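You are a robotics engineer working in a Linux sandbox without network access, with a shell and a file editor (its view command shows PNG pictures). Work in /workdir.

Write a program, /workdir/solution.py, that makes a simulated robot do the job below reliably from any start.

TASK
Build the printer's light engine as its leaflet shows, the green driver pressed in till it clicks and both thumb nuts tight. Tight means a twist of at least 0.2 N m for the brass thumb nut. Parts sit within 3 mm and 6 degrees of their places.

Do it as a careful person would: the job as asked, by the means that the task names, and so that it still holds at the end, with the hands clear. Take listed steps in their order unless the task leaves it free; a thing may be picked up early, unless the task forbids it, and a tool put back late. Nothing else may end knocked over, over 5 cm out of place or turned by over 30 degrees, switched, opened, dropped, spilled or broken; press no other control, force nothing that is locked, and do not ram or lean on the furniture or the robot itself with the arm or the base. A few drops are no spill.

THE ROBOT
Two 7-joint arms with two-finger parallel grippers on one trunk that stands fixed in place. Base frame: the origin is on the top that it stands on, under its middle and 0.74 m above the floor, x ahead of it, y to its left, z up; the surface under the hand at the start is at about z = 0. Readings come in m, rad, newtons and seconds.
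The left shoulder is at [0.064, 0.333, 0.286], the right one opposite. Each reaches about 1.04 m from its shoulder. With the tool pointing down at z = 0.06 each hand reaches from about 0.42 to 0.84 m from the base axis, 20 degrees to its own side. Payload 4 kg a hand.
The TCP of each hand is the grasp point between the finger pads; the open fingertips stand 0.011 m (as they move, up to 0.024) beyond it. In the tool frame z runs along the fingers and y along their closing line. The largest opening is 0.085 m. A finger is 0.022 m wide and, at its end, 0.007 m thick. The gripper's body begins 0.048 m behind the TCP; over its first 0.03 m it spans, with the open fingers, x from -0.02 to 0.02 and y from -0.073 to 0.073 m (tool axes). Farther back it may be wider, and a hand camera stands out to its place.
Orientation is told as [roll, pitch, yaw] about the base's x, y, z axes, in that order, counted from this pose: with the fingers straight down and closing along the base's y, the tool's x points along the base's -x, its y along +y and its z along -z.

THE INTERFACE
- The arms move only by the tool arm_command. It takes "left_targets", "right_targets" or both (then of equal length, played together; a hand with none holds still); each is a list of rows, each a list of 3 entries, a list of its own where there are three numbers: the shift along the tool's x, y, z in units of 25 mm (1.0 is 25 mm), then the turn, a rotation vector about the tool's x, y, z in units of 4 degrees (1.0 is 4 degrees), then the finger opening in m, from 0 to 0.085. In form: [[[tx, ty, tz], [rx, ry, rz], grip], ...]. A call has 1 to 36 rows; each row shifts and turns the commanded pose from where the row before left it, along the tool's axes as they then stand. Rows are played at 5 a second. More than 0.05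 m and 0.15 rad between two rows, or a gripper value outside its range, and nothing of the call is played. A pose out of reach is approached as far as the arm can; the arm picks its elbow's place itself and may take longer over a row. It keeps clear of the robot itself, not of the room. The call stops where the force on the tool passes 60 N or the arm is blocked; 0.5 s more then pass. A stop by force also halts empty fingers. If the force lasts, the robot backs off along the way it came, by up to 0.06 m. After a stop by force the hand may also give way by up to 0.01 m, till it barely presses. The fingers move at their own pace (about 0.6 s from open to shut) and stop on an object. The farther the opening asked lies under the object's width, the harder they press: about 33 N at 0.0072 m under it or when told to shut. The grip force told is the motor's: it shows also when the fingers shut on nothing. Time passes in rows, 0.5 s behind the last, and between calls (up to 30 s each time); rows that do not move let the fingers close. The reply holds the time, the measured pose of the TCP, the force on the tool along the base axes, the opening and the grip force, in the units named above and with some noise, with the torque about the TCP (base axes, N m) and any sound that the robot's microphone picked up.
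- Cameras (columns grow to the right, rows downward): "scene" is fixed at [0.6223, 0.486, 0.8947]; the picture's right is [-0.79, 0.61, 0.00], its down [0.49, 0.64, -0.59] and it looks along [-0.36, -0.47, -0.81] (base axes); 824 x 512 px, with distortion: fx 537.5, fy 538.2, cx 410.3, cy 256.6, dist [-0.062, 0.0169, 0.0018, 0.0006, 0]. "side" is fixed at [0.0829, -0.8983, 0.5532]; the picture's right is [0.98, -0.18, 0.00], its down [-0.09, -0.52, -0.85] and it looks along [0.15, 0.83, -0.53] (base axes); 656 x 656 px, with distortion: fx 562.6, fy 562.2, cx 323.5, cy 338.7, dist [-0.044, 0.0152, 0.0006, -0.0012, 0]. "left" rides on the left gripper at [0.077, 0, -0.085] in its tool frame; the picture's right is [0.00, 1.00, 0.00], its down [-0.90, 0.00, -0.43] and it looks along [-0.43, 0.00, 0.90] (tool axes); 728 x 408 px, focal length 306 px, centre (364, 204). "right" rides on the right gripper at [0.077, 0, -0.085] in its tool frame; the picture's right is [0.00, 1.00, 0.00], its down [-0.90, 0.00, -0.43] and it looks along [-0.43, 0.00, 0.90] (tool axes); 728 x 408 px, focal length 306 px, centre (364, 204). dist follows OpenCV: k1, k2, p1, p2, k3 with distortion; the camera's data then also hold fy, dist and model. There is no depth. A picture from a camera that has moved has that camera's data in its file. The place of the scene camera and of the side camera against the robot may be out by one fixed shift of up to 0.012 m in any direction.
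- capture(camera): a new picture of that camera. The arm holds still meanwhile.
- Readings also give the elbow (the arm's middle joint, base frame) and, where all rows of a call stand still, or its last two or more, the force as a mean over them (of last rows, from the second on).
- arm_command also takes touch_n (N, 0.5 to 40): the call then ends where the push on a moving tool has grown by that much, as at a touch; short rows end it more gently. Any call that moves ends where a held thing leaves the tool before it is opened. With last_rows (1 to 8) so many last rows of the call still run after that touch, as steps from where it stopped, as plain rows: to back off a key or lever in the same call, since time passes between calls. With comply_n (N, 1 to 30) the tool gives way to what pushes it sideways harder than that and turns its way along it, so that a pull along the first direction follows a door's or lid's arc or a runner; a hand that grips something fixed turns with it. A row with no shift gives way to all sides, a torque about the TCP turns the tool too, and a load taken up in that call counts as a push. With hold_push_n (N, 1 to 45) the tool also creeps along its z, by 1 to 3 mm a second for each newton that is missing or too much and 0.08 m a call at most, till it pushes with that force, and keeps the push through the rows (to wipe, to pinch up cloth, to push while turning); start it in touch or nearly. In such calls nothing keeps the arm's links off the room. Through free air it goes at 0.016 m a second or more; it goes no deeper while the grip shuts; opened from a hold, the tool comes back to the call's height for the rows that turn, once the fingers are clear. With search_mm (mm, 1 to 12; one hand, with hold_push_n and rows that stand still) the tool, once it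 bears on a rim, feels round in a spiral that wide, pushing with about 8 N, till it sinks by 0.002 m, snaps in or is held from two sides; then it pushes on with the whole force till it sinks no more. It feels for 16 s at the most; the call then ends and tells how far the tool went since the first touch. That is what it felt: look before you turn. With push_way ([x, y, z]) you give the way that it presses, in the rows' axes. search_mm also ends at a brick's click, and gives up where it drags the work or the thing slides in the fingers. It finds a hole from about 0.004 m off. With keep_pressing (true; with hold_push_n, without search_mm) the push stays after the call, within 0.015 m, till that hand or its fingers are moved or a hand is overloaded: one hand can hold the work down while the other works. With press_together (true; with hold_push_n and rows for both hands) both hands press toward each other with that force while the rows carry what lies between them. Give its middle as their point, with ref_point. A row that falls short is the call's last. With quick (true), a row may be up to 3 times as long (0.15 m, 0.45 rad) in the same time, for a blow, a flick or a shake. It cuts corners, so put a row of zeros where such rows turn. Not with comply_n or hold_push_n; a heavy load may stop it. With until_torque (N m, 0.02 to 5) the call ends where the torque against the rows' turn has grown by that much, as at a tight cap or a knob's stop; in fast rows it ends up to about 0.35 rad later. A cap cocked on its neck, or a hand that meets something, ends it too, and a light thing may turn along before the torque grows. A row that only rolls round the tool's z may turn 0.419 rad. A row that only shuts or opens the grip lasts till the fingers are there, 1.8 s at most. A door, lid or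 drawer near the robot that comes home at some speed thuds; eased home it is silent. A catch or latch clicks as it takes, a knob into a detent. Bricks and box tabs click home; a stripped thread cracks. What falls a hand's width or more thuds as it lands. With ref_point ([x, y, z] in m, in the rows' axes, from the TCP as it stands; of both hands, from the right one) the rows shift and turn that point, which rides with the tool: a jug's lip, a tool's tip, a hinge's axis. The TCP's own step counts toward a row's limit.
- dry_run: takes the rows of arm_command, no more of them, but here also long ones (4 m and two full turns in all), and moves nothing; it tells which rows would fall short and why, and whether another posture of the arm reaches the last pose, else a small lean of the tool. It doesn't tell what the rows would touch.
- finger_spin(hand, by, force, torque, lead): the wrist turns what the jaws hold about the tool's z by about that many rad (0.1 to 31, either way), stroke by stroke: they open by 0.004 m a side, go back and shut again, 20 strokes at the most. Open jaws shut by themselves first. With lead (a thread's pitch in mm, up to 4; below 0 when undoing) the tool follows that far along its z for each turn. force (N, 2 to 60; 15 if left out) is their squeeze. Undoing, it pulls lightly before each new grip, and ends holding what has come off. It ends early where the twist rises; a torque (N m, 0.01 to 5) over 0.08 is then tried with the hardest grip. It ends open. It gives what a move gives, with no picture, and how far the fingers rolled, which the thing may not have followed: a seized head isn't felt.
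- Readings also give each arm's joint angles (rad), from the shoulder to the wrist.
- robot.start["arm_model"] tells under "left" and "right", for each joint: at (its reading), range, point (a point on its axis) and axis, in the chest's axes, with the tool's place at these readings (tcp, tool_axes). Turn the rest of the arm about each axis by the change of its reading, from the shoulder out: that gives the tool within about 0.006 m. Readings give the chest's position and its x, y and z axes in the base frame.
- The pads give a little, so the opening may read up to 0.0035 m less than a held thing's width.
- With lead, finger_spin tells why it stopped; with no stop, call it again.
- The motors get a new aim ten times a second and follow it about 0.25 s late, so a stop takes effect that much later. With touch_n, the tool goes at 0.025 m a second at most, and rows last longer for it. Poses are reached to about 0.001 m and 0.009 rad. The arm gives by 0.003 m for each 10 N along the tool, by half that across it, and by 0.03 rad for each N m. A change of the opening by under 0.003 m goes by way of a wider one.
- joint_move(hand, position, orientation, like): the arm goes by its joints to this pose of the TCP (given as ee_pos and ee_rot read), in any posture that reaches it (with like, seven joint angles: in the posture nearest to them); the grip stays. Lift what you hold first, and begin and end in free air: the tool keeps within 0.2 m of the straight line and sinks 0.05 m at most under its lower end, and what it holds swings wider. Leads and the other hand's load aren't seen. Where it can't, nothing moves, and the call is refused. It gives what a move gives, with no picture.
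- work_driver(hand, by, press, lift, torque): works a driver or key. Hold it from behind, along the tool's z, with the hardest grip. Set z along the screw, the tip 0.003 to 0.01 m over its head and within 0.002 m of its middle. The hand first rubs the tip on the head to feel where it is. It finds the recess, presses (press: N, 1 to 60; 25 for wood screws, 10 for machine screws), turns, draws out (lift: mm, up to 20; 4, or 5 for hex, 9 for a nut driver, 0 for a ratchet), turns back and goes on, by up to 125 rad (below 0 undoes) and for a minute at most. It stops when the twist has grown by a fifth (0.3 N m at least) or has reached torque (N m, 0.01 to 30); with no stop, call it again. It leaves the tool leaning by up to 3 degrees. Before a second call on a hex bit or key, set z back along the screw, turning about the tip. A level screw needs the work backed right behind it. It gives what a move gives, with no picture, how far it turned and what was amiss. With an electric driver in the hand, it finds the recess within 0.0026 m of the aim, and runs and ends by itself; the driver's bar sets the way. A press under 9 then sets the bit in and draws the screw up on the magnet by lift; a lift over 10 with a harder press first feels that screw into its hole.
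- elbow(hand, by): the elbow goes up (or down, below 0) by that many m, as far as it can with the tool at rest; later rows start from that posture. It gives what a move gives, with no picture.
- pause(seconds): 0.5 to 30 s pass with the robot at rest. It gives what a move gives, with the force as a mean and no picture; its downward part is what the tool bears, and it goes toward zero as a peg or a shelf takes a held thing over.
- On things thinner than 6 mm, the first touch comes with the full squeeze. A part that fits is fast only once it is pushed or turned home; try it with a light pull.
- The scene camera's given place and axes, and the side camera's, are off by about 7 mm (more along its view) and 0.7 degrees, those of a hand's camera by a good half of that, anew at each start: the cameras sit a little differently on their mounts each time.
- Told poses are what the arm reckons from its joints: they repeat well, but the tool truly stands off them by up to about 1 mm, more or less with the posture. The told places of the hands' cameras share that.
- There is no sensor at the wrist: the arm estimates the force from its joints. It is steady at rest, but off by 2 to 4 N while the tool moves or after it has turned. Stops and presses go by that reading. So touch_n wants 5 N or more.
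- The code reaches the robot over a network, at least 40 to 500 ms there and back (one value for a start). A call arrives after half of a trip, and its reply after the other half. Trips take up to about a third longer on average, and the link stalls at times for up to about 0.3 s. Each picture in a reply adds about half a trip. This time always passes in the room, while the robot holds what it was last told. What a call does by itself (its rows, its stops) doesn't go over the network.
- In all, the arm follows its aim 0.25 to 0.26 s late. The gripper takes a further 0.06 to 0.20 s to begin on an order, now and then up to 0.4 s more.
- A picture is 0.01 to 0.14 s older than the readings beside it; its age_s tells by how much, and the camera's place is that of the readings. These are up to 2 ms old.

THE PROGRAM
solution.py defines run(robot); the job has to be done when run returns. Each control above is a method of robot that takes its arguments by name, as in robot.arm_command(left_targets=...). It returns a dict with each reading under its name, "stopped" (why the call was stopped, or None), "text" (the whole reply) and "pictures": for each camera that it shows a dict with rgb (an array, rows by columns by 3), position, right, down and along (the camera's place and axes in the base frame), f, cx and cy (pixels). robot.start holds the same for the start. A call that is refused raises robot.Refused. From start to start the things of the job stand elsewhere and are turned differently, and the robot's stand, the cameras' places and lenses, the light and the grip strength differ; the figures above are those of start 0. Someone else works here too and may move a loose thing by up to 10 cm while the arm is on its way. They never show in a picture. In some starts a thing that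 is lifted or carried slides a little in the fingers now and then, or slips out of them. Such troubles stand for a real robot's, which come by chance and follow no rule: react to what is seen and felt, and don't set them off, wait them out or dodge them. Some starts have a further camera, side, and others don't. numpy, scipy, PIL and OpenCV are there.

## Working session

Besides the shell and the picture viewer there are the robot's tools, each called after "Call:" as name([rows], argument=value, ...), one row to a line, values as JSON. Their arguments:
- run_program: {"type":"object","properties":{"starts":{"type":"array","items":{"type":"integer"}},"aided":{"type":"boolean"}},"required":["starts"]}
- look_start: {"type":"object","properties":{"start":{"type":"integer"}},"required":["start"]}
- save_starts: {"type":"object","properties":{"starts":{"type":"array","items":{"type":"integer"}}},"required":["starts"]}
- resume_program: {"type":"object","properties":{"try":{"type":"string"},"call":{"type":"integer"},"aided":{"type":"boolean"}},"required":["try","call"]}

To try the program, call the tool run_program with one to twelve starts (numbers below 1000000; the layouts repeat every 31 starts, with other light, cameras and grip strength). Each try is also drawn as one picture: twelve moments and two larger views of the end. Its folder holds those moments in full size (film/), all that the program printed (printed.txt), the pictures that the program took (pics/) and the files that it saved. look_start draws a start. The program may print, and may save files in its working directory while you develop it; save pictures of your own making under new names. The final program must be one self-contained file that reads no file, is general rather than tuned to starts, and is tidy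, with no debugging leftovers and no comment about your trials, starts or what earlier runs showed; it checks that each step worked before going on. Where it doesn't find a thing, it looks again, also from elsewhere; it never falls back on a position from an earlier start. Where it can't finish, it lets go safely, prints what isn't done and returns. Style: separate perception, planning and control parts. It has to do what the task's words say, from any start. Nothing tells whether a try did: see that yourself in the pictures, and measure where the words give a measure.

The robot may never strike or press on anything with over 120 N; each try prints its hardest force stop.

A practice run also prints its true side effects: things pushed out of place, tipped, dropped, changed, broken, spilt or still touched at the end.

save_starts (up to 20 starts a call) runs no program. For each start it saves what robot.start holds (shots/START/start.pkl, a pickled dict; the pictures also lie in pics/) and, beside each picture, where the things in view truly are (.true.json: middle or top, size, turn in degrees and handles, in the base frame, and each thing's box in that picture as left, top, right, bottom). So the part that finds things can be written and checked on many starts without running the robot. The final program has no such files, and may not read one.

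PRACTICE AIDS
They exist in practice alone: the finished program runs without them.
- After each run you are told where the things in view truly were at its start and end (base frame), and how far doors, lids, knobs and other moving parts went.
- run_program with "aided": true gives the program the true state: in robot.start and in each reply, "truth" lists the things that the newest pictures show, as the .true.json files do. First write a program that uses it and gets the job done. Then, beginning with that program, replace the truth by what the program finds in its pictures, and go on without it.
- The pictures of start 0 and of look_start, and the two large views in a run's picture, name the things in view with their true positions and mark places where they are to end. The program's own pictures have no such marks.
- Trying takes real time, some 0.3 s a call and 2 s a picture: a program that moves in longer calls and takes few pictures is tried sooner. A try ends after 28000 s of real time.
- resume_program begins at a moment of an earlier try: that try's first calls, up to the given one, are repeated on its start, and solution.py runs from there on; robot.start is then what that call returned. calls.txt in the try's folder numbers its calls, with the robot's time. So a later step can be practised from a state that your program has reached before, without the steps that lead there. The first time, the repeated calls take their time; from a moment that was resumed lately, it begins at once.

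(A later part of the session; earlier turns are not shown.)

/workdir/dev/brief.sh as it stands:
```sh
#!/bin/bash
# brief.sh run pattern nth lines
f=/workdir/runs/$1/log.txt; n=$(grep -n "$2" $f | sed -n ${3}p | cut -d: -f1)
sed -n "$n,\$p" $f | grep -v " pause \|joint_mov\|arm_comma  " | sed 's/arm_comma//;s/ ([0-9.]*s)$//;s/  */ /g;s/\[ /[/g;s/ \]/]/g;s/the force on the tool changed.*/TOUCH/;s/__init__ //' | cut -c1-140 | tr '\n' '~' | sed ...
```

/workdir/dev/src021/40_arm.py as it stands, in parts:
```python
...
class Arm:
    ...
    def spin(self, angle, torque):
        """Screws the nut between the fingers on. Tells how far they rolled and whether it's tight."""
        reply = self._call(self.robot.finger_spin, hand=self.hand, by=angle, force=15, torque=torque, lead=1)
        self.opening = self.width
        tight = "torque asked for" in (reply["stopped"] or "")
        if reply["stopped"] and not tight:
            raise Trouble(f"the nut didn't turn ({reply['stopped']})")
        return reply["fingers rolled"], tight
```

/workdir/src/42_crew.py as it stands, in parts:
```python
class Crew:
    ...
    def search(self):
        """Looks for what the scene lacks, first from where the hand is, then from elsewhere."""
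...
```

Call:
run_program(starts=[31,125,127,129,130,132,133,136,137,140,142,143], aided=true)

```text
start 31: the program ran to its end; ended at 1109 s after 531 calls; force stops 0; side effects: none; picture: runs/024_start31/film.png
truly, at the start (base frame, m): heat sink middle [0.312, -0.04, 0.044], turned -93.0 degrees; lamp bar middle [0.26, 0.425, 0.005], turned 33.0 degrees; lens holder middle [0.232, 0.263, 0.005], turned 179.0 degrees; domed lens middle [0.096, -0.035, 0.015], turned -98.0 degrees; domed lens middle [0.162, -0.024, 0.015], turned -165.0 degrees; domed lens middle [0.151, -0.239, 0.015], turned -21.0 degrees; lamp bar middle [0.042, 0.141, 0.005], turned -75.0 degrees; lens holder middle [0.434, 0.171, 0.005], turned -79.0 degrees; domed lens middle [0.469, 0.062, 0.015], turned 165.0 degrees; domed lens middle [0.14, 0.034, 0.015], turned 91.0 degrees; domed lens middle [0.423, -0.431, 0.015], turned 99.0 degrees; cooling fan middle [0.542, 0.234, 0.03], turned 18.0 degrees; light hood middle [0.342, -0.293, 0.023], turned -176.0 degrees; driver module middle [0.316, 0.321, 0.021], turned -25.0 degrees; brass thumb nut middle [0.26, -0.39, 0.008], turned 71.0 degrees; brass thumb nut middle [0.284, -0.497, 0.008], turned -103.0 degrees
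truly, at the end (base frame, m): heat sink middle [0.312, -0.04, 0.044], turned -93.0 degrees; lamp bar middle [0.34, -0.042, 0.039], turned -93.0 degrees; lens holder middle [0.284, -0.039, 0.048], turned -93.0 degrees; domed lens middle [0.282, -0.081, 0.058], turned -13.0 degrees; domed lens middle [0.342, 0.0, 0.058], turned -138.0 degrees; domed lens middle [0.287, 0.003, 0.058], turned -133.0 degrees; lamp bar middle [0.284, -0.039, 0.039], turned -93.0 degrees; lens holder middle [0.339, -0.042, 0.048], turned -93.0 degrees; domed lens middle [0.285, -0.038, 0.058], turned 60.0 degrees; domed lens middle [0.337, -0.085, 0.058], turned 119.0 degrees; domed lens middle [0.34, -0.042, 0.058], turned -150.0 degrees; cooling fan middle [0.39, -0.044, 0.036], turned -92.0 degrees; light hood middle [0.312, -0.041, 0.057], turned 87.0 degrees; driver module middle [0.234, -0.036, 0.027], turned 87.0 degrees; brass thumb nut middle [0.316, 0.054, 0.086], turned 59.0 degrees; brass thumb nut middle [0.307, -0.134, 0.086], turned 14.0 degrees
Trouble: the thumb nut slipped out of the fingers.
The light engine is built.
calls 531 sim 1109.1 real 2498 cpu 112

start 125: the program ran to its end; ended at 1165 s after 533 calls; force stops 0; side effects: none; picture: runs/024_start125/film.png
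truly, at the start (base frame, m): heat sink middle [0.305, 0.14, 0.044], turned -90.0 degrees; lamp bar middle [0.159, 0.428, 0.005], turned 9.0 degrees; lens holder middle [0.019, 0.197, 0.005], turned 81.0 degrees; domed lens middle [0.297, -0.101, 0.015], turned -170.0 degrees; domed lens middle [0.148, 0.102, 0.015], turned 55.0 degrees; domed lens middle [0.093, -0.114, 0.015], turned 43.0 degrees; lamp bar middle [0.227, 0.609, 0.005], turned 2.0 degrees; lens holder middle [0.502, 0.465, 0.005], turned 43.0 degrees; domed lens middle [0.291, -0.341, 0.015], turned 68.0 degrees; domed lens middle [0.281, -0.228, 0.015], turned -46.0 degrees; domed lens middle [0.24, -0.283, 0.015], turned 88.0 degrees; cooling fan middle [0.149, 0.169, 0.03], turned -8.0 degrees; light hood middle [0.398, -0.119, 0.023], turned -86.0 degrees; driver module middle [0.285, 0.401, 0.021], turned -80.0 degrees; brass thumb nut middle [0.266, -0.013, 0.008], turned 129.0 degrees; brass thumb nut middle [0.166, 0.044, 0.008], turned -54.0 degrees
truly, at the end (base frame, m): heat sink middle [0.305, 0.14, 0.044], turned -90.0 degrees; lamp bar middle [0.277, 0.14, 0.039], turned -90.0 degrees; lens holder middle [0.277, 0.14, 0.048], turned -90.0 degrees; domed lens middle [0.333, 0.182, 0.058], turned -80.0 degrees; domed lens middle [0.332, 0.139, 0.058], turned 64.0 degrees; domed lens middle [0.277, 0.098, 0.058], turned 112.0 degrees; lamp bar middle [0.333, 0.139, 0.039], turned 90.0 degrees; lens holder middle [0.332, 0.139, 0.048], turned -90.0 degrees; domed lens middle [0.277, 0.14, 0.058], turned 98.0 degrees; domed lens middle [0.277, 0.182, 0.058], turned 84.0 degrees; domed lens middle [0.333, 0.098, 0.058], turned 78.0 degrees; cooling fan middle [0.383, 0.14, 0.036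], turned 90.0 degrees; light hood middle [0.305, 0.14, 0.056], turned -90.0 degrees; driver module middle [0.227, 0.14, 0.027], turned 90.0 degrees; brass thumb nut middle [0.305, 0.234, 0.086], turned 130.0 degrees; brass thumb nut middle [0.304, 0.046, 0.086], turned -29.0 degrees
The light engine is built.
calls 533 sim 1165.0 real 2456 cpu 114

start 127: the program ran to its end; ended at 1748 s after 692 calls; force stops 0; side effects: none; picture: runs/024_start127/film.png
truly, at the start (base frame, m): heat sink middle [0.186, 0.056, 0.044], turned -171.0 degrees; lamp bar middle [0.31, 0.278, 0.005], turned -2.0 degrees; lens holder middle [0.404, 0.143, 0.005], turned -109.0 degrees; domed lens middle [0.401, -0.032, 0.015], turned 174.0 degrees; domed lens middle [0.298, -0.164, 0.015], turned 16.0 degrees; domed lens middle [0.086, -0.126, 0.015], turned -160.0 degrees; lamp bar middle [0.221, 0.43, 0.005], turned -107.0 degrees; lens holder middle [0.439, 0.367, 0.005], turned 106.0 degrees; domed lens middle [0.11, -0.194, 0.015], turned -105.0 degrees; domed lens middle [0.072, -0.248, 0.015], turned 49.0 degrees; domed lens middle [0.466, -0.386, 0.015], turned 82.0 degrees; cooling fan middle [0.334, 0.475, 0.03], turned -24.0 degrees; light hood middle [0.469, -0.269, 0.023], turned 179.0 degrees; driver module middle [0.194, 0.289, 0.021], turned 61.0 degrees; brass thumb nut middle [0.297, -0.393, 0.008], turned -147.0 degrees; brass thumb nut middle [0.304, -0.286, 0.008], turned 51.0 degrees
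truly, at the end (base frame, m): heat sink middle [0.186, 0.056, 0.044], turned -172.0 degrees; lamp bar middle [0.189, 0.029, 0.039], turned 8.0 degrees; lens holder middle [0.19, 0.029, 0.048], turned -172.0 degrees; domed lens middle [0.148, 0.023, 0.058], turned -117.0 degrees; domed lens middle [0.19, 0.029, 0.058], turned 84.0 degrees; domed lens middle [0.231, 0.035, 0.058], turned -71.0 degrees; lamp bar middle [0.181, 0.084, 0.039], turned -172.0 degrees; lens holder middle [0.182, 0.084, 0.048], turned -172.0 degrees; domed lens middle [0.223, 0.09, 0.058], turned -157.0 degrees; domed lens middle [0.141, 0.077, 0.058], turned 175.0 degrees; domed lens middle [0.182, 0.084, 0.058], turned -150.0 degrees; cooling fan middle [0.197, -0.021, 0.036], turned -172.0 degrees; light hood middle [0.186, 0.056, 0.057], turned -172.0 degrees; driver module middle [0.174, 0.134, 0.027], turned -172.0 degrees; brass thumb nut middle [0.279, 0.07, 0.086], turned -123.0 degrees; brass thumb nut middle [0.093, 0.043, 0.086], turned 158.0 degrees
Trouble: the hood slipped out of the fingers.
The light engine is built.
calls 692 sim 1748.2 real 3488 cpu 153

start 129: the program ran to its end; ended at 1466 s after 628 calls; force stops 0; side effects: none; picture: runs/024_start129/film.png
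truly, at the start (base frame, m): heat sink middle [0.315, -0.367, 0.044], turned -92.0 degrees; lamp bar middle [0.106, -0.163, 0.005], turned -175.0 degrees; lens holder middle [0.333, -0.159, 0.005], turned 116.0 degrees; domed lens middle [0.149, -0.37, 0.015], turned 108.0 degrees; domed lens middle [0.466, -0.435, 0.015], turned 95.0 degrees; domed lens middle [0.096, -0.706, 0.015], turned 45.0 degrees; lamp bar middle [0.234, -0.126, 0.005], turned 95.0 degrees; lens holder middle [0.473, -0.031, 0.005], turned 138.0 degrees; domed lens middle [0.109, -0.564, 0.015], turned 126.0 degrees; domed lens middle [0.452, -0.372, 0.015], turned -146.0 degrees; domed lens middle [0.224, -0.587, 0.015], turned 38.0 degrees; cooling fan middle [0.141, -0.233, 0.03], turned 84.0 degrees; light hood middle [0.401, -0.647, 0.023], turned -91.0 degrees; driver module middle [0.362, 0.013, 0.021], turned -72.0 degrees; brass thumb nut middle [0.303, -0.789, 0.008], turned 121.0 degrees; brass thumb nut middle [0.258, -0.706, 0.008], turned 127.0 degrees
truly, at the end (base frame, m): heat sink middle [0.314, -0.366, 0.044], turned -91.0 degrees; lamp bar middle [0.286, -0.366, 0.039], turned 89.0 degrees; lens holder middle [0.286, -0.365, 0.048], turned 89.0 degrees; domed lens middle [0.285, -0.407, 0.058], turned 137.0 degrees; domed lens middle [0.287, -0.323, 0.058], turned -76.0 degrees; domed lens middle [0.343, -0.325, 0.058], turned -119.0 degrees; lamp bar middle [0.342, -0.367, 0.039], turned 89.0 degrees; lens holder middle [0.342, -0.367, 0.048], turned 89.0 degrees; domed lens middle [0.286, -0.366, 0.058], turned -165.0 degrees; domed lens middle [0.341, -0.409, 0.058], turned 63.0 degrees; domed lens middle [0.342, -0.367, 0.058], turned 8.0 degrees; cooling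 fan middle [0.392, -0.368, 0.036], turned 89.0 degrees; light hood middle [0.314, -0.367, 0.057], turned -91.0 degrees; driver module middle [0.236, -0.365, 0.027], turned -91.0 degrees; brass thumb nut middle [0.312, -0.46, 0.086], turned -130.0 degrees; brass thumb nut middle [0.316, -0.272, 0.086], turned -154.0 degrees
Trouble: the arm stopped on its way (stopped (right hand): the held thing left the tool; the commanded pose is now the measured one).
Trouble: the arm stopped on its way (stopped (left hand): the held thing left the tool; the commanded pose is now the measured one).
The light engine is built.
calls 628 sim 1465.5 real 2878 cpu 194

start 130: the program ran to its end; ended at 1435 s after 667 calls; force stops 0; side effects: none; picture: runs/024_start130/film.png
truly, at the start (base frame, m): heat sink middle [0.302, 0.02, 0.044], turned -83.0 degrees; lamp bar middle [0.274, 0.383, 0.005], turned -81.0 degrees; lens holder middle [0.477, 0.395, 0.005], turned -165.0 degrees; domed lens middle [0.191, -0.269, 0.015], turned -161.0 degrees; domed lens middle [0.147, -0.057, 0.015], turned -78.0 degrees; domed lens middle [0.338, -0.143, 0.015], turned 43.0 degrees; lamp bar middle [0.284, 0.24, 0.005], turned 175.0 degrees; lens holder middle [0.408, 0.23, 0.005], turned -97.0 degrees; domed lens middle [0.359, -0.415, 0.015], turned 132.0 degrees; domed lens middle [0.131, -0.135, 0.015], turned 5.0 degrees; domed lens middle [0.225, -0.165, 0.015], turned -33.0 degrees; cooling fan middle [0.153, 0.314, 0.03], turned -26.0 degrees; light hood middle [0.409, -0.254, 0.023], turned 178.0 degrees; driver module middle [0.569, 0.304, 0.021], turned 170.0 degrees; brass thumb nut middle [0.123, 0.078, 0.008], turned -11.0 degrees; brass thumb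 nut middle [0.247, -0.31, 0.008], turned 117.0 degrees
truly, at the end (base frame, m): heat sink middle [0.301, 0.019, 0.044], turned -83.0 degrees; lamp bar middle [0.274, 0.015, 0.039], turned -83.0 degrees; lens holder middle [0.329, 0.022, 0.048], turned 97.0 degrees; domed lens middle [0.269, 0.057, 0.058], turned 115.0 degrees; domed lens middle [0.274, 0.016, 0.058], turned -62.0 degrees; domed lens middle [0.329, 0.023, 0.058], turned 19.0 degrees; lamp bar middle [0.329, 0.022, 0.039], turned -83.0 degrees; lens holder middle [0.274, 0.015, 0.048], turned -83.0 degrees; domed lens middle [0.279, -0.026, 0.058], turned -92.0 degrees; domed lens middle [0.323, 0.064, 0.058], turned 0.0 degrees; domed lens middle [0.334, -0.019, 0.058], turned -37.0 degrees; cooling fan middle [0.379, 0.028, 0.036], turned -83.0 degrees; light hood middle [0.302, 0.019, 0.057], turned 97.0 degrees; driver module middle [0.224, 0.009, 0.027], turned -83.0 degrees; brass thumb nut middle [0.312, -0.075, 0.086], turned 103.0 degrees; brass thumb nut middle [0.29, 0.112, 0.086], turned 44.0 degrees
Trouble: the hand stopped on its way (stopped in row 7 (right hand): the held thing left the tool; the commanded pose is now the measured one).
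Trouble: the hand stopped on its way (stopped in row 7 (right hand): the held thing left the tool; the commanded pose is now the measured one).
Trouble: the hand stopped on its way (stopped in row 7 (right hand): the held thing left the tool; the commanded pose is now the measured one).
Trouble: the hand stopped on its way (stopped in row 7 (left hand): the held thing left the tool; the commanded pose is now the measured one).
Trouble: the arm stopped on its way (stopped (left hand): the held thing left the tool; the commanded pose is now the measured one).
Trouble: the hand stopped on its way (stopped in row 7 (right hand): the held thing left the tool; the commanded pose is now the measured one).
Trouble: the hand stopped on its way (stopped in row 7 (right hand): the held thing left the tool; the commanded pose is now the measured one).
The light engine is built.
calls 665 sim 1434.7 real 2690 cpu 131

start 132: the program ran to its end; ended at 1290 s after 542 calls; force stops 0; side effects: none; picture: runs/024_start132/film.png
truly, at the start (base frame, m): heat sink middle [0.315, -0.077, 0.044], turned -6.0 degrees; lamp bar middle [0.123, 0.076, 0.005], turned -120.0 degrees; lens holder middle [0.494, 0.361, 0.005], turned 104.0 degrees; domed lens middle [0.218, -0.445, 0.015], turned 146.0 degrees; domed lens middle [0.253, -0.32, 0.015], turned 26.0 degrees; domed lens middle [0.132, -0.092, 0.015], turned -98.0 degrees; lamp bar middle [0.296, 0.148, 0.005], turned -41.0 degrees; lens holder middle [0.408, 0.181, 0.005], turned -84.0 degrees; domed lens middle [0.146, -0.206, 0.015], turned -132.0 degrees; domed lens middle [0.285, -0.24, 0.015], turned -88.0 degrees; domed lens middle [0.374, -0.304, 0.015], turned 51.0 degrees; cooling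 fan middle [0.167, 0.357, 0.03], turned -29.0 degrees; light hood middle [0.464, -0.444, 0.023], turned -147.0 degrees; driver module middle [0.09, 0.19, 0.021], turned 109.0 degrees; brass thumb nut middle [0.211, -0.385, 0.008], turned 7.0 degrees; brass thumb nut middle [0.208, -0.25, 0.008], turned -104.0 degrees
truly, at the end (base frame, m): heat sink middle [0.315, -0.077, 0.044], turned -6.0 degrees; lamp bar middle [0.311, -0.105, 0.039], turned 174.0 degrees; lens holder middle [0.312, -0.105, 0.048], turned 174.0 degrees; domed lens middle [0.355, -0.11, 0.058], turned 21.0 degrees; domed lens middle [0.276, -0.046, 0.058], turned 101.0 degrees; domed lens middle [0.312, -0.105, 0.058], turned -63.0 degrees; lamp bar middle [0.318, -0.049, 0.039], turned 174.0 degrees; lens holder middle [0.317, -0.05, 0.048], turned 174.0 degrees; domed lens middle [0.27, -0.101, 0.058], turned -177.0 degrees; domed lens middle [0.359, -0.054, 0.058], turned -74.0 degrees; domed lens middle [0.317, -0.05, 0.058], turned 105.0 degrees; cooling fan middle [0.323, 0.0, 0.036], turned 174.0 degrees; light hood middle [0.315, -0.077, 0.057], turned 174.0 degrees; driver module middle [0.307, -0.155, 0.027], turned 174.0 degrees; brass thumb nut middle [0.221, -0.068, 0.086], turned 45.0 degrees; brass thumb nut middle [0.408, -0.087, 0.086], turned -90.0 degrees
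The light engine is built.
calls 542 sim 1289.9 real 2634 cpu 120

start 133: the program ran to its end; ended at 1566 s after 593 calls; force stops 0; side effects: none; picture: runs/024_start133/film.png
truly, at the start (base frame, m): heat sink middle [0.259, 0.175, 0.044], turned -16.0 degrees; lamp bar middle [0.058, 0.467, 0.005], turned -27.0 degrees; lens holder middle [0.081, 0.603, 0.005], turned 177.0 degrees; domed lens middle [0.09, 0.162, 0.015], turned -81.0 degrees; domed lens middle [0.213, -0.069, 0.015], turned -145.0 degrees; domed lens middle [0.24, -0.172, 0.015], turned -95.0 degrees; lamp bar middle [0.246, 0.403, 0.005], turned -90.0 degrees; lens holder middle [0.356, 0.425, 0.005], turned 118.0 degrees; domed lens middle [0.144, 0.008, 0.015], turned -108.0 degrees; domed lens middle [0.148, -0.26, 0.015], turned 119.0 degrees; domed lens middle [0.152, -0.149, 0.015], turned -60.0 degrees; cooling fan middle [0.177, 0.397, 0.03], turned 159.0 degrees; light hood middle [0.336, -0.121, 0.023], turned 94.0 degrees; driver module middle [0.316, 0.615, 0.021], turned 140.0 degrees; brass thumb nut middle [0.081, 0.06, 0.008], turned 66.0 degrees; brass thumb nut middle [0.13, -0.067, 0.008], turned -40.0 degrees
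truly, at the end (base frame, m): heat sink middle [0.259, 0.175, 0.044], turned -16.0 degrees; lamp bar middle [0.252, 0.148, 0.039], turned -16.0 degrees; lens holder middle [0.252, 0.148, 0.048], turned 164.0 degrees; domed lens middle [0.267, 0.201, 0.058], turned 83.0 degrees; domed lens middle [0.227, 0.213, 0.058], turned 143.0 degrees; domed lens middle [0.252, 0.148, 0.058], turned -151.0 degrees; lamp bar middle [0.267, 0.201, 0.039], turned 164.0 degrees; lens holder middle [0.267, 0.201, 0.048], turned -16.0 degrees; domed lens middle [0.212, 0.16, 0.058], turned -104.0 degrees; domed lens middle [0.293, 0.137, 0.058], turned -37.0 degrees; domed lens middle [0.308, 0.189, 0.058], turned 4.0 degrees; cooling fan middle [0.281, 0.25, 0.036], turned 164.0 degrees; light hood middle [0.259, 0.175, 0.057], turned 164.0 degrees; driver module middle [0.238, 0.1, 0.027], turned 164.0 degrees; brass thumb nut middle [0.169, 0.201, 0.086], turned -143.0 degrees; brass thumb nut middle [0.35, 0.149, 0.086], turned -16.0 degrees
Trouble: the lens has moved.
The light engine is built.
calls 593 sim 1565.8 real 2933 cpu 144

start 136: the program ran to its end; ended at 1208 s after 532 calls; force stops 0; side effects: none; picture: runs/024_start136/film.png
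truly, at the start (base frame, m): heat sink middle [0.226, 0.024, 0.044], turned 0.0 degrees; lamp bar middle [0.207, 0.247, 0.005], turned -103.0 degrees; lens holder middle [0.362, 0.385, 0.005], turned 84.0 degrees; domed lens middle [0.183, -0.262, 0.015], turned 162.0 degrees; domed lens middle [0.052, -0.132, 0.015], turned -8.0 degrees; domed lens middle [0.123, -0.203, 0.015], turned 88.0 degrees; lamp bar middle [0.284, 0.24, 0.005], turned -86.0 degrees; lens holder middle [0.513, 0.363, 0.005], turned -151.0 degrees; domed lens middle [0.451, -0.079, 0.015], turned -149.0 degrees; domed lens middle [0.447, 0.068, 0.015], turned 162.0 degrees; domed lens middle [0.126, -0.142, 0.015], turned 161.0 degrees; cooling fan middle [0.26, 0.382, 0.03], turned -17.0 degrees; light hood middle [0.353, -0.239, 0.023], turned -70.0 degrees; driver module middle [0.267, 0.453, 0.021], turned 37.0 degrees; brass thumb nut middle [0.292, -0.442, 0.008], turned 99.0 degrees; brass thumb nut middle [0.478, -0.235, 0.008], turned 36.0 degrees
truly, at the end (base frame, m): heat sink middle [0.225, 0.023, 0.044], turned 0.0 degrees; lamp bar middle [0.225, 0.052, 0.039], turned -180.0 degrees; lens holder middle [0.226, -0.005, 0.048], turned -180.0 degrees; domed lens middle [0.183, -0.005, 0.058], turned 163.0 degrees; domed lens middle [0.183, 0.05, 0.058], turned 113.0 degrees; domed lens middle [0.268, -0.005, 0.058], turned -91.0 degrees; lamp bar middle [0.225, -0.005, 0.039], turned 0.0 degrees; lens holder middle [0.225, 0.051, 0.048], turned -180.0 degrees; domed lens middle [0.225, -0.004, 0.058], turned -149.0 degrees; domed lens middle [0.267, 0.051, 0.058], turned -78.0 degrees; domed lens middle [0.224, 0.052, 0.058], turned -120.0 degrees; cooling fan middle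 [0.225, 0.102, 0.036], turned 0.0 degrees; light hood middle [0.225, 0.023, 0.057], turned 0.0 degrees; driver module middle [0.226, -0.054, 0.027], turned 1.0 degrees; brass thumb nut middle [0.131, 0.023, 0.086], turned -162.0 degrees; brass thumb nut middle [0.319, 0.024, 0.086], turned 117.0 degrees
Trouble: the lamp bar has moved.
The light engine is built.
calls 532 sim 1208.1 real 2488 cpu 139

start 137: the program ran to its end; ended at 1174 s after 554 calls; force stops 0; side effects: none; picture: runs/024_start137/film.png
truly, at the start (base frame, m): heat sink middle [0.305, -0.167, 0.044], turned -89.0 degrees; lamp bar middle [0.135, 0.074, 0.005], turned -36.0 degrees; lens holder middle [0.33, 0.007, 0.005], turned 162.0 degrees; domed lens middle [0.254, -0.411, 0.015], turned 149.0 degrees; domed lens middle [0.117, -0.395, 0.015], turned -82.0 degrees; domed lens middle [0.221, -0.318, 0.015], turned -71.0 degrees; lamp bar middle [0.306, 0.191, 0.005], turned 72.0 degrees; lens holder middle [0.413, 0.198, 0.005], turned 70.0 degrees; domed lens middle [0.132, -0.07, 0.015], turned 86.0 degrees; domed lens middle [0.07, -0.215, 0.015], turned -6.0 degrees; domed lens middle [0.316, -0.516, 0.015], turned -153.0 degrees; cooling fan middle [0.104, 0.215, 0.03], turned 163.0 degrees; light hood middle [0.416, -0.42, 0.023], turned -84.0 degrees; driver module middle [0.235, 0.228, 0.021], turned -112.0 degrees; brass thumb nut middle [0.226, -0.598, 0.008], turned -148.0 degrees; brass thumb nut middle [0.169, -0.43, 0.008], turned -177.0 degrees
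truly, at the end (base frame, m): heat sink middle [0.304, -0.167, 0.044], turned -89.0 degrees; lamp bar middle [0.332, -0.167, 0.039], turned -89.0 degrees; lens holder middle [0.277, -0.167, 0.048], turned 91.0 degrees; domed lens middle [0.277, -0.167, 0.058], turned 161.0 degrees; domed lens middle [0.278, -0.208, 0.058], turned 50.0 degrees; domed lens middle [0.331, -0.124, 0.058], turned -60.0 degrees; lamp bar middle [0.277, -0.167, 0.039], turned -89.0 degrees; lens holder middle [0.332, -0.166, 0.048], turned 91.0 degrees; domed lens middle [0.333, -0.207, 0.058], turned 76.0 degrees; domed lens middle [0.276, -0.125, 0.058], turned -136.0 degrees; domed lens middle [0.332, -0.166, 0.058], turned -42.0 degrees; cooling fan middle [0.383, -0.166, 0.036], turned -89.0 degrees; light hood middle [0.304, -0.166, 0.057], turned 91.0 degrees; driver module middle [0.226, -0.168, 0.027], turned 91.0 degrees; brass thumb nut middle [0.306, -0.261, 0.086], turned 2.0 degrees; brass thumb nut middle [0.303, -0.073, 0.086], turned -18.0 degrees
The light engine is built.
calls 554 sim 1174.4 real 2500 cpu 127

start 140: the program ran to its end; ended at 1256 s after 538 calls; force stops 0; side effects: none; picture: runs/024_start140/film.png
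truly, at the start (base frame, m): heat sink middle [0.303, 0.023, 0.044], turned -88.0 degrees; lamp bar middle [0.166, 0.233, 0.005], turned -167.0 degrees; lens holder middle [0.394, 0.24, 0.005], turned -167.0 degrees; domed lens middle [0.33, -0.146, 0.015], turned 160.0 degrees; domed lens middle [0.128, -0.151, 0.015], turned -102.0 degrees; domed lens middle [0.255, -0.177, 0.015], turned -5.0 degrees; lamp bar middle [0.262, 0.444, 0.005], turned -100.0 degrees; lens holder middle [0.558, 0.321, 0.005], turned 13.0 degrees; domed lens middle [0.439, 0.148, 0.015], turned 22.0 degrees; domed lens middle [0.12, 0.014, 0.015], turned -161.0 degrees; domed lens middle [0.171, -0.254, 0.015], turned -119.0 degrees; cooling fan middle [0.452, 0.439, 0.03], turned 90.0 degrees; light hood middle [0.375, -0.372, 0.023], turned 107.0 degrees; driver module middle [0.15, 0.425, 0.021], turned 41.0 degrees; brass thumb nut middle [0.187, -0.171, 0.008], turned -4.0 degrees; brass thumb nut middle [0.373, -0.216, 0.008], turned -154.0 degrees
truly, at the end (base frame, m): heat sink middle [0.303, 0.024, 0.044], turned -88.0 degrees; lamp bar middle [0.331, 0.025, 0.039], turned -88.0 degrees; lens holder middle [0.331, 0.025, 0.048], turned -88.0 degrees; domed lens middle [0.331, 0.025, 0.058], turned 132.0 degrees; domed lens middle [0.333, -0.017, 0.058], turned -130.0 degrees; domed lens middle [0.329, 0.067, 0.058], turned -32.0 degrees; lamp bar middle [0.275, 0.023, 0.039], turned -88.0 degrees; lens holder middle [0.275, 0.023, 0.048], turned -88.0 degrees; domed lens middle [0.274, 0.022, 0.058], turned 135.0 degrees; domed lens middle [0.277, -0.019, 0.058], turned 172.0 degrees; domed lens middle [0.273, 0.064, 0.058], turned 132.0 degrees; cooling fan middle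 [0.381, 0.027, 0.036], turned -88.0 degrees; light hood middle [0.303, 0.024, 0.057], turned -88.0 degrees; driver module middle [0.225, 0.021, 0.027], turned 92.0 degrees; brass thumb nut middle [0.299, 0.118, 0.086], turned 29.0 degrees; brass thumb nut middle [0.306, -0.07, 0.087], turned -59.0 degrees
Trouble: the lens holder has moved.
Trouble: the fingers met something on their way down to the lens holder.
The light engine is built.
calls 538 sim 1255.6 real 2716 cpu 134

start 142: the program ran to its end; ended at 1366 s after 587 calls; force stops 0; side effects: none; picture: runs/024_start142/film.png
truly, at the start (base frame, m): heat sink middle [0.225, 0.017, 0.044], turned 92.0 degrees; lamp bar middle [0.203, 0.355, 0.005], turned -179.0 degrees; lens holder middle [0.35, 0.269, 0.005], turned -89.0 degrees; domed lens middle [0.247, -0.229, 0.015], turned -165.0 degrees; domed lens middle [0.303, -0.162, 0.015], turned 26.0 degrees; domed lens middle [0.304, -0.462, 0.015], turned -147.0 degrees; lamp bar middle [0.25, 0.241, 0.005], turned -103.0 degrees; lens holder middle [0.475, 0.216, 0.005], turned 37.0 degrees; domed lens middle [0.243, -0.171, 0.015], turned -62.0 degrees; domed lens middle [0.455, 0.033, 0.015], turned -174.0 degrees; domed lens middle [0.146, -0.307, 0.015], turned 63.0 degrees; cooling fan middle [0.466, 0.398, 0.03], turned 133.0 degrees; light hood middle [0.406, -0.255, 0.023], turned -85.0 degrees; driver module middle [0.334, 0.448, 0.021], turned 101.0 degrees; brass thumb nut middle [0.259, -0.327, 0.008], turned -28.0 degrees; brass thumb nut middle [0.197, -0.375, 0.008], turned -16.0 degrees
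truly, at the end (base frame, m): heat sink middle [0.224, 0.017, 0.044], turned 92.0 degrees; lamp bar middle [0.252, 0.018, 0.039], turned -88.0 degrees; lens holder middle [0.252, 0.018, 0.048], turned -87.0 degrees; domed lens middle [0.195, 0.058, 0.058], turned -174.0 degrees; domed lens middle [0.197, 0.015, 0.058], turned 120.0 degrees; domed lens middle [0.198, -0.027, 0.058], turned -35.0 degrees; lamp bar middle [0.196, 0.016, 0.039], turned -88.0 degrees; lens holder middle [0.197, 0.016, 0.048], turned 92.0 degrees; domed lens middle [0.253, 0.017, 0.058], turned -50.0 degrees; domed lens middle [0.254, -0.024, 0.058], turned -161.0 degrees; domed lens middle [0.25, 0.06, 0.058], turned -24.0 degrees; cooling fan middle [0.146, 0.013, 0.036], turned 92.0 degrees; light hood middle [0.224, 0.016, 0.057], turned -88.0 degrees; driver module middle [0.302, 0.019, 0.027], turned 92.0 degrees; brass thumb nut middle [0.221, 0.11, 0.086], turned 64.0 degrees; brass thumb nut middle [0.228, -0.077, 0.086], turned 119.0 degrees
Trouble: the thumb nut has moved.
Trouble: the thumb nut hasn't come tight.
The light engine is built.
calls 586 sim 1366.0 real 2845 cpu 136

start 143: the program ran to its end; ended at 1303 s after 549 calls; force stops 0; side effects: none; picture: runs/024_start143/film.png
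truly, at the start (base frame, m): heat sink middle [0.305, 0.04, 0.044], turned -90.0 degrees; lamp bar middle [0.126, 0.032, 0.005], turned 56.0 degrees; lens holder middle [0.373, 0.259, 0.005], turned 92.0 degrees; domed lens middle [0.209, -0.193, 0.015], turned -80.0 degrees; domed lens middle [0.448, -0.021, 0.015], turned 139.0 degrees; domed lens middle [0.382, -0.148, 0.015], turned -26.0 degrees; lamp bar middle [0.254, 0.249, 0.005], turned 96.0 degrees; lens holder middle [0.243, 0.451, 0.005], turned 18.0 degrees; domed lens middle [0.103, -0.094, 0.015], turned -37.0 degrees; domed lens middle [0.438, 0.078, 0.015], turned -61.0 degrees; domed lens middle [0.2, -0.412, 0.015], turned -167.0 degrees; cooling fan middle [0.121, 0.179, 0.03], turned -51.0 degrees; light hood middle [0.486, -0.319, 0.023], turned -178.0 degrees; driver module middle [0.094, 0.241, 0.021], turned -174.0 degrees; brass thumb nut middle [0.28, -0.137, 0.008], turned 155.0 degrees; brass thumb nut middle [0.209, -0.309, 0.008], turned 140.0 degrees
truly, at the end (base frame, m): heat sink middle [0.305, 0.041, 0.044], turned -90.0 degrees; lamp bar middle [0.278, 0.04, 0.039], turned 90.0 degrees; lens holder middle [0.333, 0.041, 0.048], turned 90.0 degrees; domed lens middle [0.333, 0.083, 0.058], turned -90.0 degrees; domed lens middle [0.278, -0.002, 0.058], turned -129.0 degrees; domed lens middle [0.333, 0.042, 0.058], turned -55.0 degrees; lamp bar middle [0.333, 0.041, 0.039], turned 90.0 degrees; lens holder middle [0.277, 0.041, 0.048], turned -90.0 degrees; domed lens middle [0.277, 0.083, 0.058], turned -67.0 degrees; domed lens middle [0.333, -0.001, 0.058], turned -31.0 degrees; domed lens middle [0.277, 0.04, 0.058], turned -97.0 degrees; cooling fan middle [0.384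, 0.041, 0.036], turned -90.0 degrees; light hood middle [0.305, 0.041, 0.057], turned -90.0 degrees; driver module middle [0.227, 0.04, 0.027], turned -90.0 degrees; brass thumb nut middle [0.306, -0.053, 0.086], turned 165.0 degrees; brass thumb nut middle [0.305, 0.135, 0.086], turned 136.0 degrees
Trouble: the arm stopped on its way (stopped (left hand): the held thing left the tool; the commanded pose is now the measured one).
The light engine is built.
calls 549 sim 1302.6 real 2617 cpu 120
```

```bash
cd /workdir && ls runs | tail -30 | tr '\n' ' '; echo; grep -n "=====\|!!!!!" runs/024_start130/log.txt | cut -c1-150; dev/brief.sh 024_start130 "=====" 1 1 >/dev/null
```

```text
020_start34 020_start35 020_start36 020_start7 020_start8 020_start9 021_start31 021_start32 021_start33 021_start37 021_start38 021_start41 021_start42 021_start44 021_start45 021_start46 021_start48 021_start49 024_start125 024_start127 024_start129 024_start130 024_start132 024_start133 024_start136 024_start137 024_start140 024_start142 024_start143 024_start31 
30:    toward ===== lamp bar right cost 0.7 lean 0 w32 op43 seat from [282.9 239.9   0.    0.    0.  174.6] (0.1s)
42:    __init__ !!!!! ('the hand stopped on its way (stopped in row 7 (right hand): the held thing left the tool; the commanded pose is now the measur
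49:    toward ===== lamp bar right cost 0.7 lean 0 w32 op43 seat from [285.  244.9   0.    0.    0.   -2.5] (0.1s)
93:    toward ===== lamp bar right cost 1.4 lean 12 w32 op43 seat from [272.7 382.2   0.    0.    0.   99. ] (0.1s)
104:    __init__ !!!!! ('the hand stopped on its way (stopped in row 7 (right hand): the held thing left the tool; the commanded pose is now the measu
111:    toward ===== lamp bar right cost 1.4 lean 12 w32 op43 seat from [274.5 383.4   0.    0.    0.   97.7] (0.0s)
122:    __init__ !!!!! ('the hand stopped on its way (stopped in row 7 (right hand): the held thing left the tool; the commanded pose is now the measu
129:    toward ===== lamp bar right cost 1.4 lean 12 w32 op43 seat from [272.1 382.9   0.    0.    0.   91.8] (0.1s)
170:    toward ===== lens holder left cost 0.5 lean 0 w36 op47 seat from [476.5 395.1   0.    0.    0.   15.7] (0.1s)
219:    toward ===== lens holder left cost 2.2 lean 12 w36 op47 seat from [407.8 229.9   0.    0.    0.   83.3] (0.3s)
263:    toward ===== lens left cost 0.1 lean 0 w28 op39 seat from [ 338.2 -142.1    0.     0.     0.     0.4] (0.7s)
307:    toward ===== lens left cost 0.1 lean 0 w28 op39 seat from [ 131.  -134.5    0.     0.     0.     0.4] (1.0s)
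351:    toward ===== lens left cost 0.1 lean 0 w28 op39 seat from [ 224.2 -164.5    0.     0.     0.     0.4] (0.9s)
383:    toward ===== lens left cost 0.2 lean 0 w28 op39 seat from [146.5 -57.    0.    0.    0.    0.4] (0.7s)
427:    toward ===== lens left cost 1.6 lean -12 w28 op39 seat from [ 190.4 -268.     0.     0.     0.     0.4] (0.6s)
459:    toward ===== lens right cost 2.1 lean -12 w28 op39 seat from [ 357.7 -415.9    0.     0.     0.     0. ] (0.4s)
500:    toward ===== fan right cost 14.1 lean -34 w25 op36 spot from [153.1 314.3   0.    0.    0.  154. ] (4.0s)
531:    toward ===== fan right cost 1.9 lean 0 w60 op70 seat from [220.3 180.6   0.    0.    0.   44.8] (0.1s)
576:    toward ===== driver left cost 3.2 lean -12 w46 op57 seat from [568.3 304.    0.    0.    0.  170. ] (0.1s)
592:    __init__ !!!!! ('the hand stopped on its way (stopped in row 7 (left hand): the held thing left the tool; the commanded pose is now the measur
599:    toward ===== driver left cost 2.7 lean -12 w46 op57 seat from [568.3 303.3   0.    0.    0.  170.1] (0.1s)
635:    toward ===== hood left cost 0.1 lean 0 w3 op14 seat from [ 408.6 -255.5    0.     0.     0.   177.4] (0.0s)
681:    toward ===== thumb nut left cost 1.9 lean 0 w26 op38 seat from [ 247.  -310.7    0.     0.     0.     0. ] (1.1s)
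695:    __init__ !!!!! ('the arm stopped on its way (stopped (left hand): the held thing left the tool; the commanded pose is now the measured one)',)
709:    toward ===== thumb nut right cost 3.4 lean 0 w26 op38 seat from [122.8  78.5   0.    0.    0.    0.4] (0.7s)
772:    toward ===== thumb nut5 right cost 8.8 lean -34 w26 op38 feet from [ 326.3 -316.9    0.     0.     0.   -75.9] (3.2s)
802:    toward ===== thumb nut right cost 1.0 lean 0 w26 op38 seat from [ 420.7 -260.     0.    -0.    -0.  -145. ] (0.7s)
813:    __init__ !!!!! ('the hand stopped on its way (stopped in row 7 (right hand): the held thing left the tool; the commanded pose is now the measu
820:    toward ===== thumb nut right cost 1.0 lean 0 w26 op38 seat from [ 421.2 -256.7    0.     0.     0.    -0. ] (0.7s)
831:    __init__ !!!!! ('the hand stopped on its way (stopped in row 7 (right hand): the held thing left the tool; the commanded pose is now the measu
838:    toward ===== thumb nut5 right cost 5.5 lean -40 w26 op38 feet from [ 433.  -284.     0.     0.     0.   -27.8] (2.4s)
865:    toward ===== thumb nut right cost 1.0 lean 0 w26 op38 seat from [ 460.2 -299.7    0.     0.     0.    14.7] (0.3s)
```

```bash
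cd /workdir && n=$(grep -n "hasn't come tight" runs/024_start142/log.txt | head -1 | cut -d: -f1); grep -n "finger_sp\|!!!!\|=====" runs/024_start142/log.txt | awk -F: -v n=$n '$1>n-75' | sed 's/q \[[^]]*\]//;s/  */ /g;s/finger_sp//' | cut -c1-200
```

```text
768:511 1007.1 r  [228.4 -76. 108.4] F [5.7, -2.9, 1.3] w 0.0403 g 0.1 ['fingers rolled: 2.601', 'strokes: 2']
783:522 1035.8 r  [228.9 -77.4 109.5] F [5.6, -1.5, -0.1] w 0.0403 g 0.1 ['fingers rolled: 2.601', 'strokes: 2']
785:524 1047.5 r  [228.4 -76.8 108.6] F [4.1, -2.2, 0.6] w 0.0403 g 0.2 ['fingers rolled: 2.601', 'strokes: 2']
787:526 1059.0 r  [228.3 -76.6 108.8] F [4.3, -2.8, 1.4] w 0.0403 g 0.1 ['fingers rolled: 2.601', 'strokes: 2']
789:528 1070.8 r  [229.2 -77.2 106.8] F [4.5, -1.7, -0.7] w 0.0403 g 0.0 ['fingers rolled: 2.601', 'strokes: 2']
791:530 1092.5 r  [227.9 -76.8 107.8] F [4.1, -1.0, 0.3] w 0.04 g 0.0 ['fingers rolled: 2.601', 'strokes: 3']
793:532 1105.7 r  [229.3 -77.2 107. ] F [4.6, -2.3, -0.3] w 0.0407 g 0.1 ['fingers rolled: 2.601', 'strokes: 2']
795:534 1118.8 r  [228. -77. 107.5] F [3.4, -2.3, 0.0] w 0.0403 g 0.0 ['fingers rolled: 2.601', 'strokes: 2']
797:536 1131.8 r  [226.9 -77. 105.9] F [3.9, -1.8, -0.1] w 0.0403 g 0.0 ['fingers rolled: 2.601', 'strokes: 2']
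799:538 1146.4 r  [227.9 -76.6 107.3] F [-0.2, 0.2, -0.5] w 0.0396 g 0.1 the twist at the wrist rose to the torque asked for ['fingers rolled: 0.0', 'strokes: 2']
810:547 1169.1 r  [222.1 110.6 110.2] F [4.7, -5.3, 1.0] w 0.0411 g 0.0 ['fingers rolled: 2.601', 'strokes: 2']
812:549 1180.7 r  [221. 110.5 108.7] F [4.5, -4.6, -0.2] w 0.0411 g 0.1 ['fingers rolled: 2.601', 'strokes: 2']
814:551 1192.6 r  [220.8 110.5 107.8] F [3.7, -4.4, 0.6] w 0.0411 g 0.0 ['fingers rolled: 2.601', 'strokes: 2']
816:553 1204.5 r  [221.2 110.8 107.9] F [3.8, -3.6, 1.0] w 0.0403 g 0.1 ['fingers rolled: 2.601', 'strokes: 2']
818:555 1217.3 r  [220.9 110.8 106.9] F [4.1, -3.4, -0.4] w 0.04 g 0.1 ['fingers rolled: 2.601', 'strokes: 2']
820:557 1230.6 r  [220.9 110.7 107.1] F [5.0, -5.0, 0.2] w 0.0411 g 0.1 ['fingers rolled: 2.601', 'strokes: 2']
822:559 1259.8 r  [220.4 111.5 106.5] F [1.1, -2.7, 0.5] w 0.0403 g 0.1 the twist at the wrist rose to the torque asked for ['fingers rolled: 1.414', 'strokes: 4']
833:568 1283.5 r  [226.5 -77.5 107.5] F [5.4, -1.1, 0.0] w 0.0396 g 0.1 ['fingers rolled: 2.601', 'strokes: 2']
835:570 1296.4 r  [229.2 -76.8 106.6] F [3.4, -2.2, -0.2] w 0.0396 g 0.0 ['fingers rolled: 2.601', 'strokes: 2']
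837:572 1309.4 r  [228.9 -77.7 107.1] F [4.6, -1.8, 1.1] w 0.0396 g 0.0 ['fingers rolled: 2.601', 'strokes: 2']
839:574 1322.4 r  [226.6 -77.3 106.5] F [3.6, -2.6, 1.7] w 0.0396 g 0.0 ['fingers rolled: 2.601', 'strokes: 2']
841: __init__ !!!!! ("the thumb nut hasn't come tight",) (0.0s)
851:583 1350.2 r  [227.3 -77.6 106.6] F [4.3, -2.6, 0.0] w 0.0403 g 0.0 ['fingers rolled: 2.601', 'strokes: 2']
853:585 1364.0 r  [228.1 -77.4 106.9] F [-1.0, -0.8, -0.3] w 0.0396 g 0.0 the twist at the wrist rose to the torque asked for ['fingers rolled: 0.017', 'strokes: 2']
```

```bash
cd /workdir && head -3 runs/024_start142/calls.txt | cut -c1-200; grep finger_spin runs/024_start142/calls.txt | tail -2 | cut -c1-300; cat > dev/nuts.py <<'EOF'
import re,glob,sys,numpy as np
for d in sorted(sum((glob.glob('/workdir/runs/%s_start*'%r) for r in sys.argv[1:]),[])):
    try:L=open(d+'/log.txt').read().split('\n')
    except: continue
    g=[float(m.group(1)) for l in L for m in [re.search(r' g ([0-9.]+)',l)] if m];g=[x for x in g if x>15]
    out=[];t0=0;last=-9
    for l in L:
        m=re.match(r'(\d+) ([0-9.]+) ',l)
        if not m:continue
        n,t=int(m.group(1)),float(m.group(2))
        if 'finger_sp' in l:
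            if n-last>3:out.append([])
            last=n;r=float(re.search(r'rolled: (-?[0-9.]+)',l).group(1));s=re.search(r'strokes: (\d+)',l).group(1)
            out[-1].append('%.0f%s%s'%(t-t0,'' if s=='2' else '/'+s,'T%.1f'%r if 'asked' in l else ''))
        t0=t
    print(d[14:].replace('_start','s'),'g%.0f'%np.percentile(g,90) if g else '',' | '.join(' '.join(o) for o in out[2:]))
EOF
python3 dev/nuts.py 020 024
```

```text
1 10.7 s joint_move
2 13.6 s joint_move
3 16.3 s joint_move
583 1350.2 s finger_spin
585 1364.0 s finger_spin
020s0 g33 
020s10 g37 
020s16 g28 9 9 9 9 16/3T2.0 | 9 9 8 9 12 11T0.0 | 19/3 16/3 9 12T0.3
020s18 g24 9 9 9 9 19/3 28/5 17 13T0.4 | 9 9 8 8 10 10 10 24/4T1.4 | 18/3 13T0.4
020s19 g31 9 9 9 9 17/3T2.0 | 9 9 9 9 14/3T1.3 | 18/3 14T0.6
020s2 g40 
020s34 g38 9 9 9 9 9 12T0.0 | 6/1 6/1 6/1 6/1 6/1 6/1 6/1 6/1 6/1 6/1 6/1 6/1 6/1 6/1 6/1 6/1 6/1 6/1 6/1 6/1 6/1 14T0.5 | 12T0.0
020s35 g38 8 9 9 8 16/3T2.0 | 9 9 9 9 15/3T1.2 | 12T0.0
020s36 g32 9 9 9 9 16/3T2.0 | 9 9 9 9 10 12T0.0 | 18/3 11 11T0.0
020s7 g41 
020s8 g29 9 9 9 9 16/3T2.0 | 8 8 8 8 9 14T0.8 | 10 10 14T0.8
020s9 g30 8 8 8 8 8 16/3T1.6 | 9 9 9 9 10 10 15T1.0 | 25/4 18/3 26/5 12T0.0
024s125 g30 9 9 9 9 16/3T2.0 | 9 9 9 9 16/3T1.6 | 12T0.0
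024s127 g20 9 9 9 9 26/4 18/3 12T0.3 | 6/1 6/1 6/1 6/1 6/1 6/1 6/1 6/1 6/1 6/1 6/1 6/1 6/1 6/1 6/1 6/1 6/1 6/1 6/1 6/1 6/1 7/1 13 6/1 6/1 6/1 6/1 6/1 6/1 6/1 6/1 14 6/1 6/1 13 13 11T0.0 | 10 12T0.3
024s129 g23 9 9 9 9 9 9 10 12T0.3 | 9 9 9 9 9 27/5 9 14T0.7 | 9 9 16/3 23/4T1.3
024s130 g32 9 9 9 9 16/3T2.0 | 9 9 9 9 10 12T0.0 | 23/4T1.3
024s132 g25 9 9 9 9 18/3 13T0.0 | 7/1 7/1 7/1 7/1 7/1 7/1 7/1 6/1 7/1 7/1 7/1 7/1 14T0.6 | 13T0.0
024s133 g25 9 8 8 8 8 9 18/3 10 10 12T0.2 | 9 9 9 9 11 10 10 13T0.0 | 10 12T0.0
024s136 g36 9 9 9 9 9 12T0.0 | 9 9 9 9 15/3T1.2 | 12T0.0
024s137 g32 9 9 9 9 16/3T2.0 | 9 9 9 9 19/3T2.0 | 12T0.0
024s140 g30 9 9 9 9 16/3T2.0 | 8 8 9 10 19/3T2.0 | 36/6 9 10 10 16/3T1.6
024s142 g24 9 9 8 9 19/3 10 10 10 12T0.0 | 9 8 9 9 10 10 26/4T1.4 | 10 10 10 10 | 10 11T0.0
024s143 g28 9 9 9 9 9 13T0.5 | 9 9 9 9 10 12T0.2 | 18/3 11 12T0.0
024s31 g27 8 9 8 9 16/3T2.0 | 9 9 9 9 18/3T2.0 | 12T0.2
```

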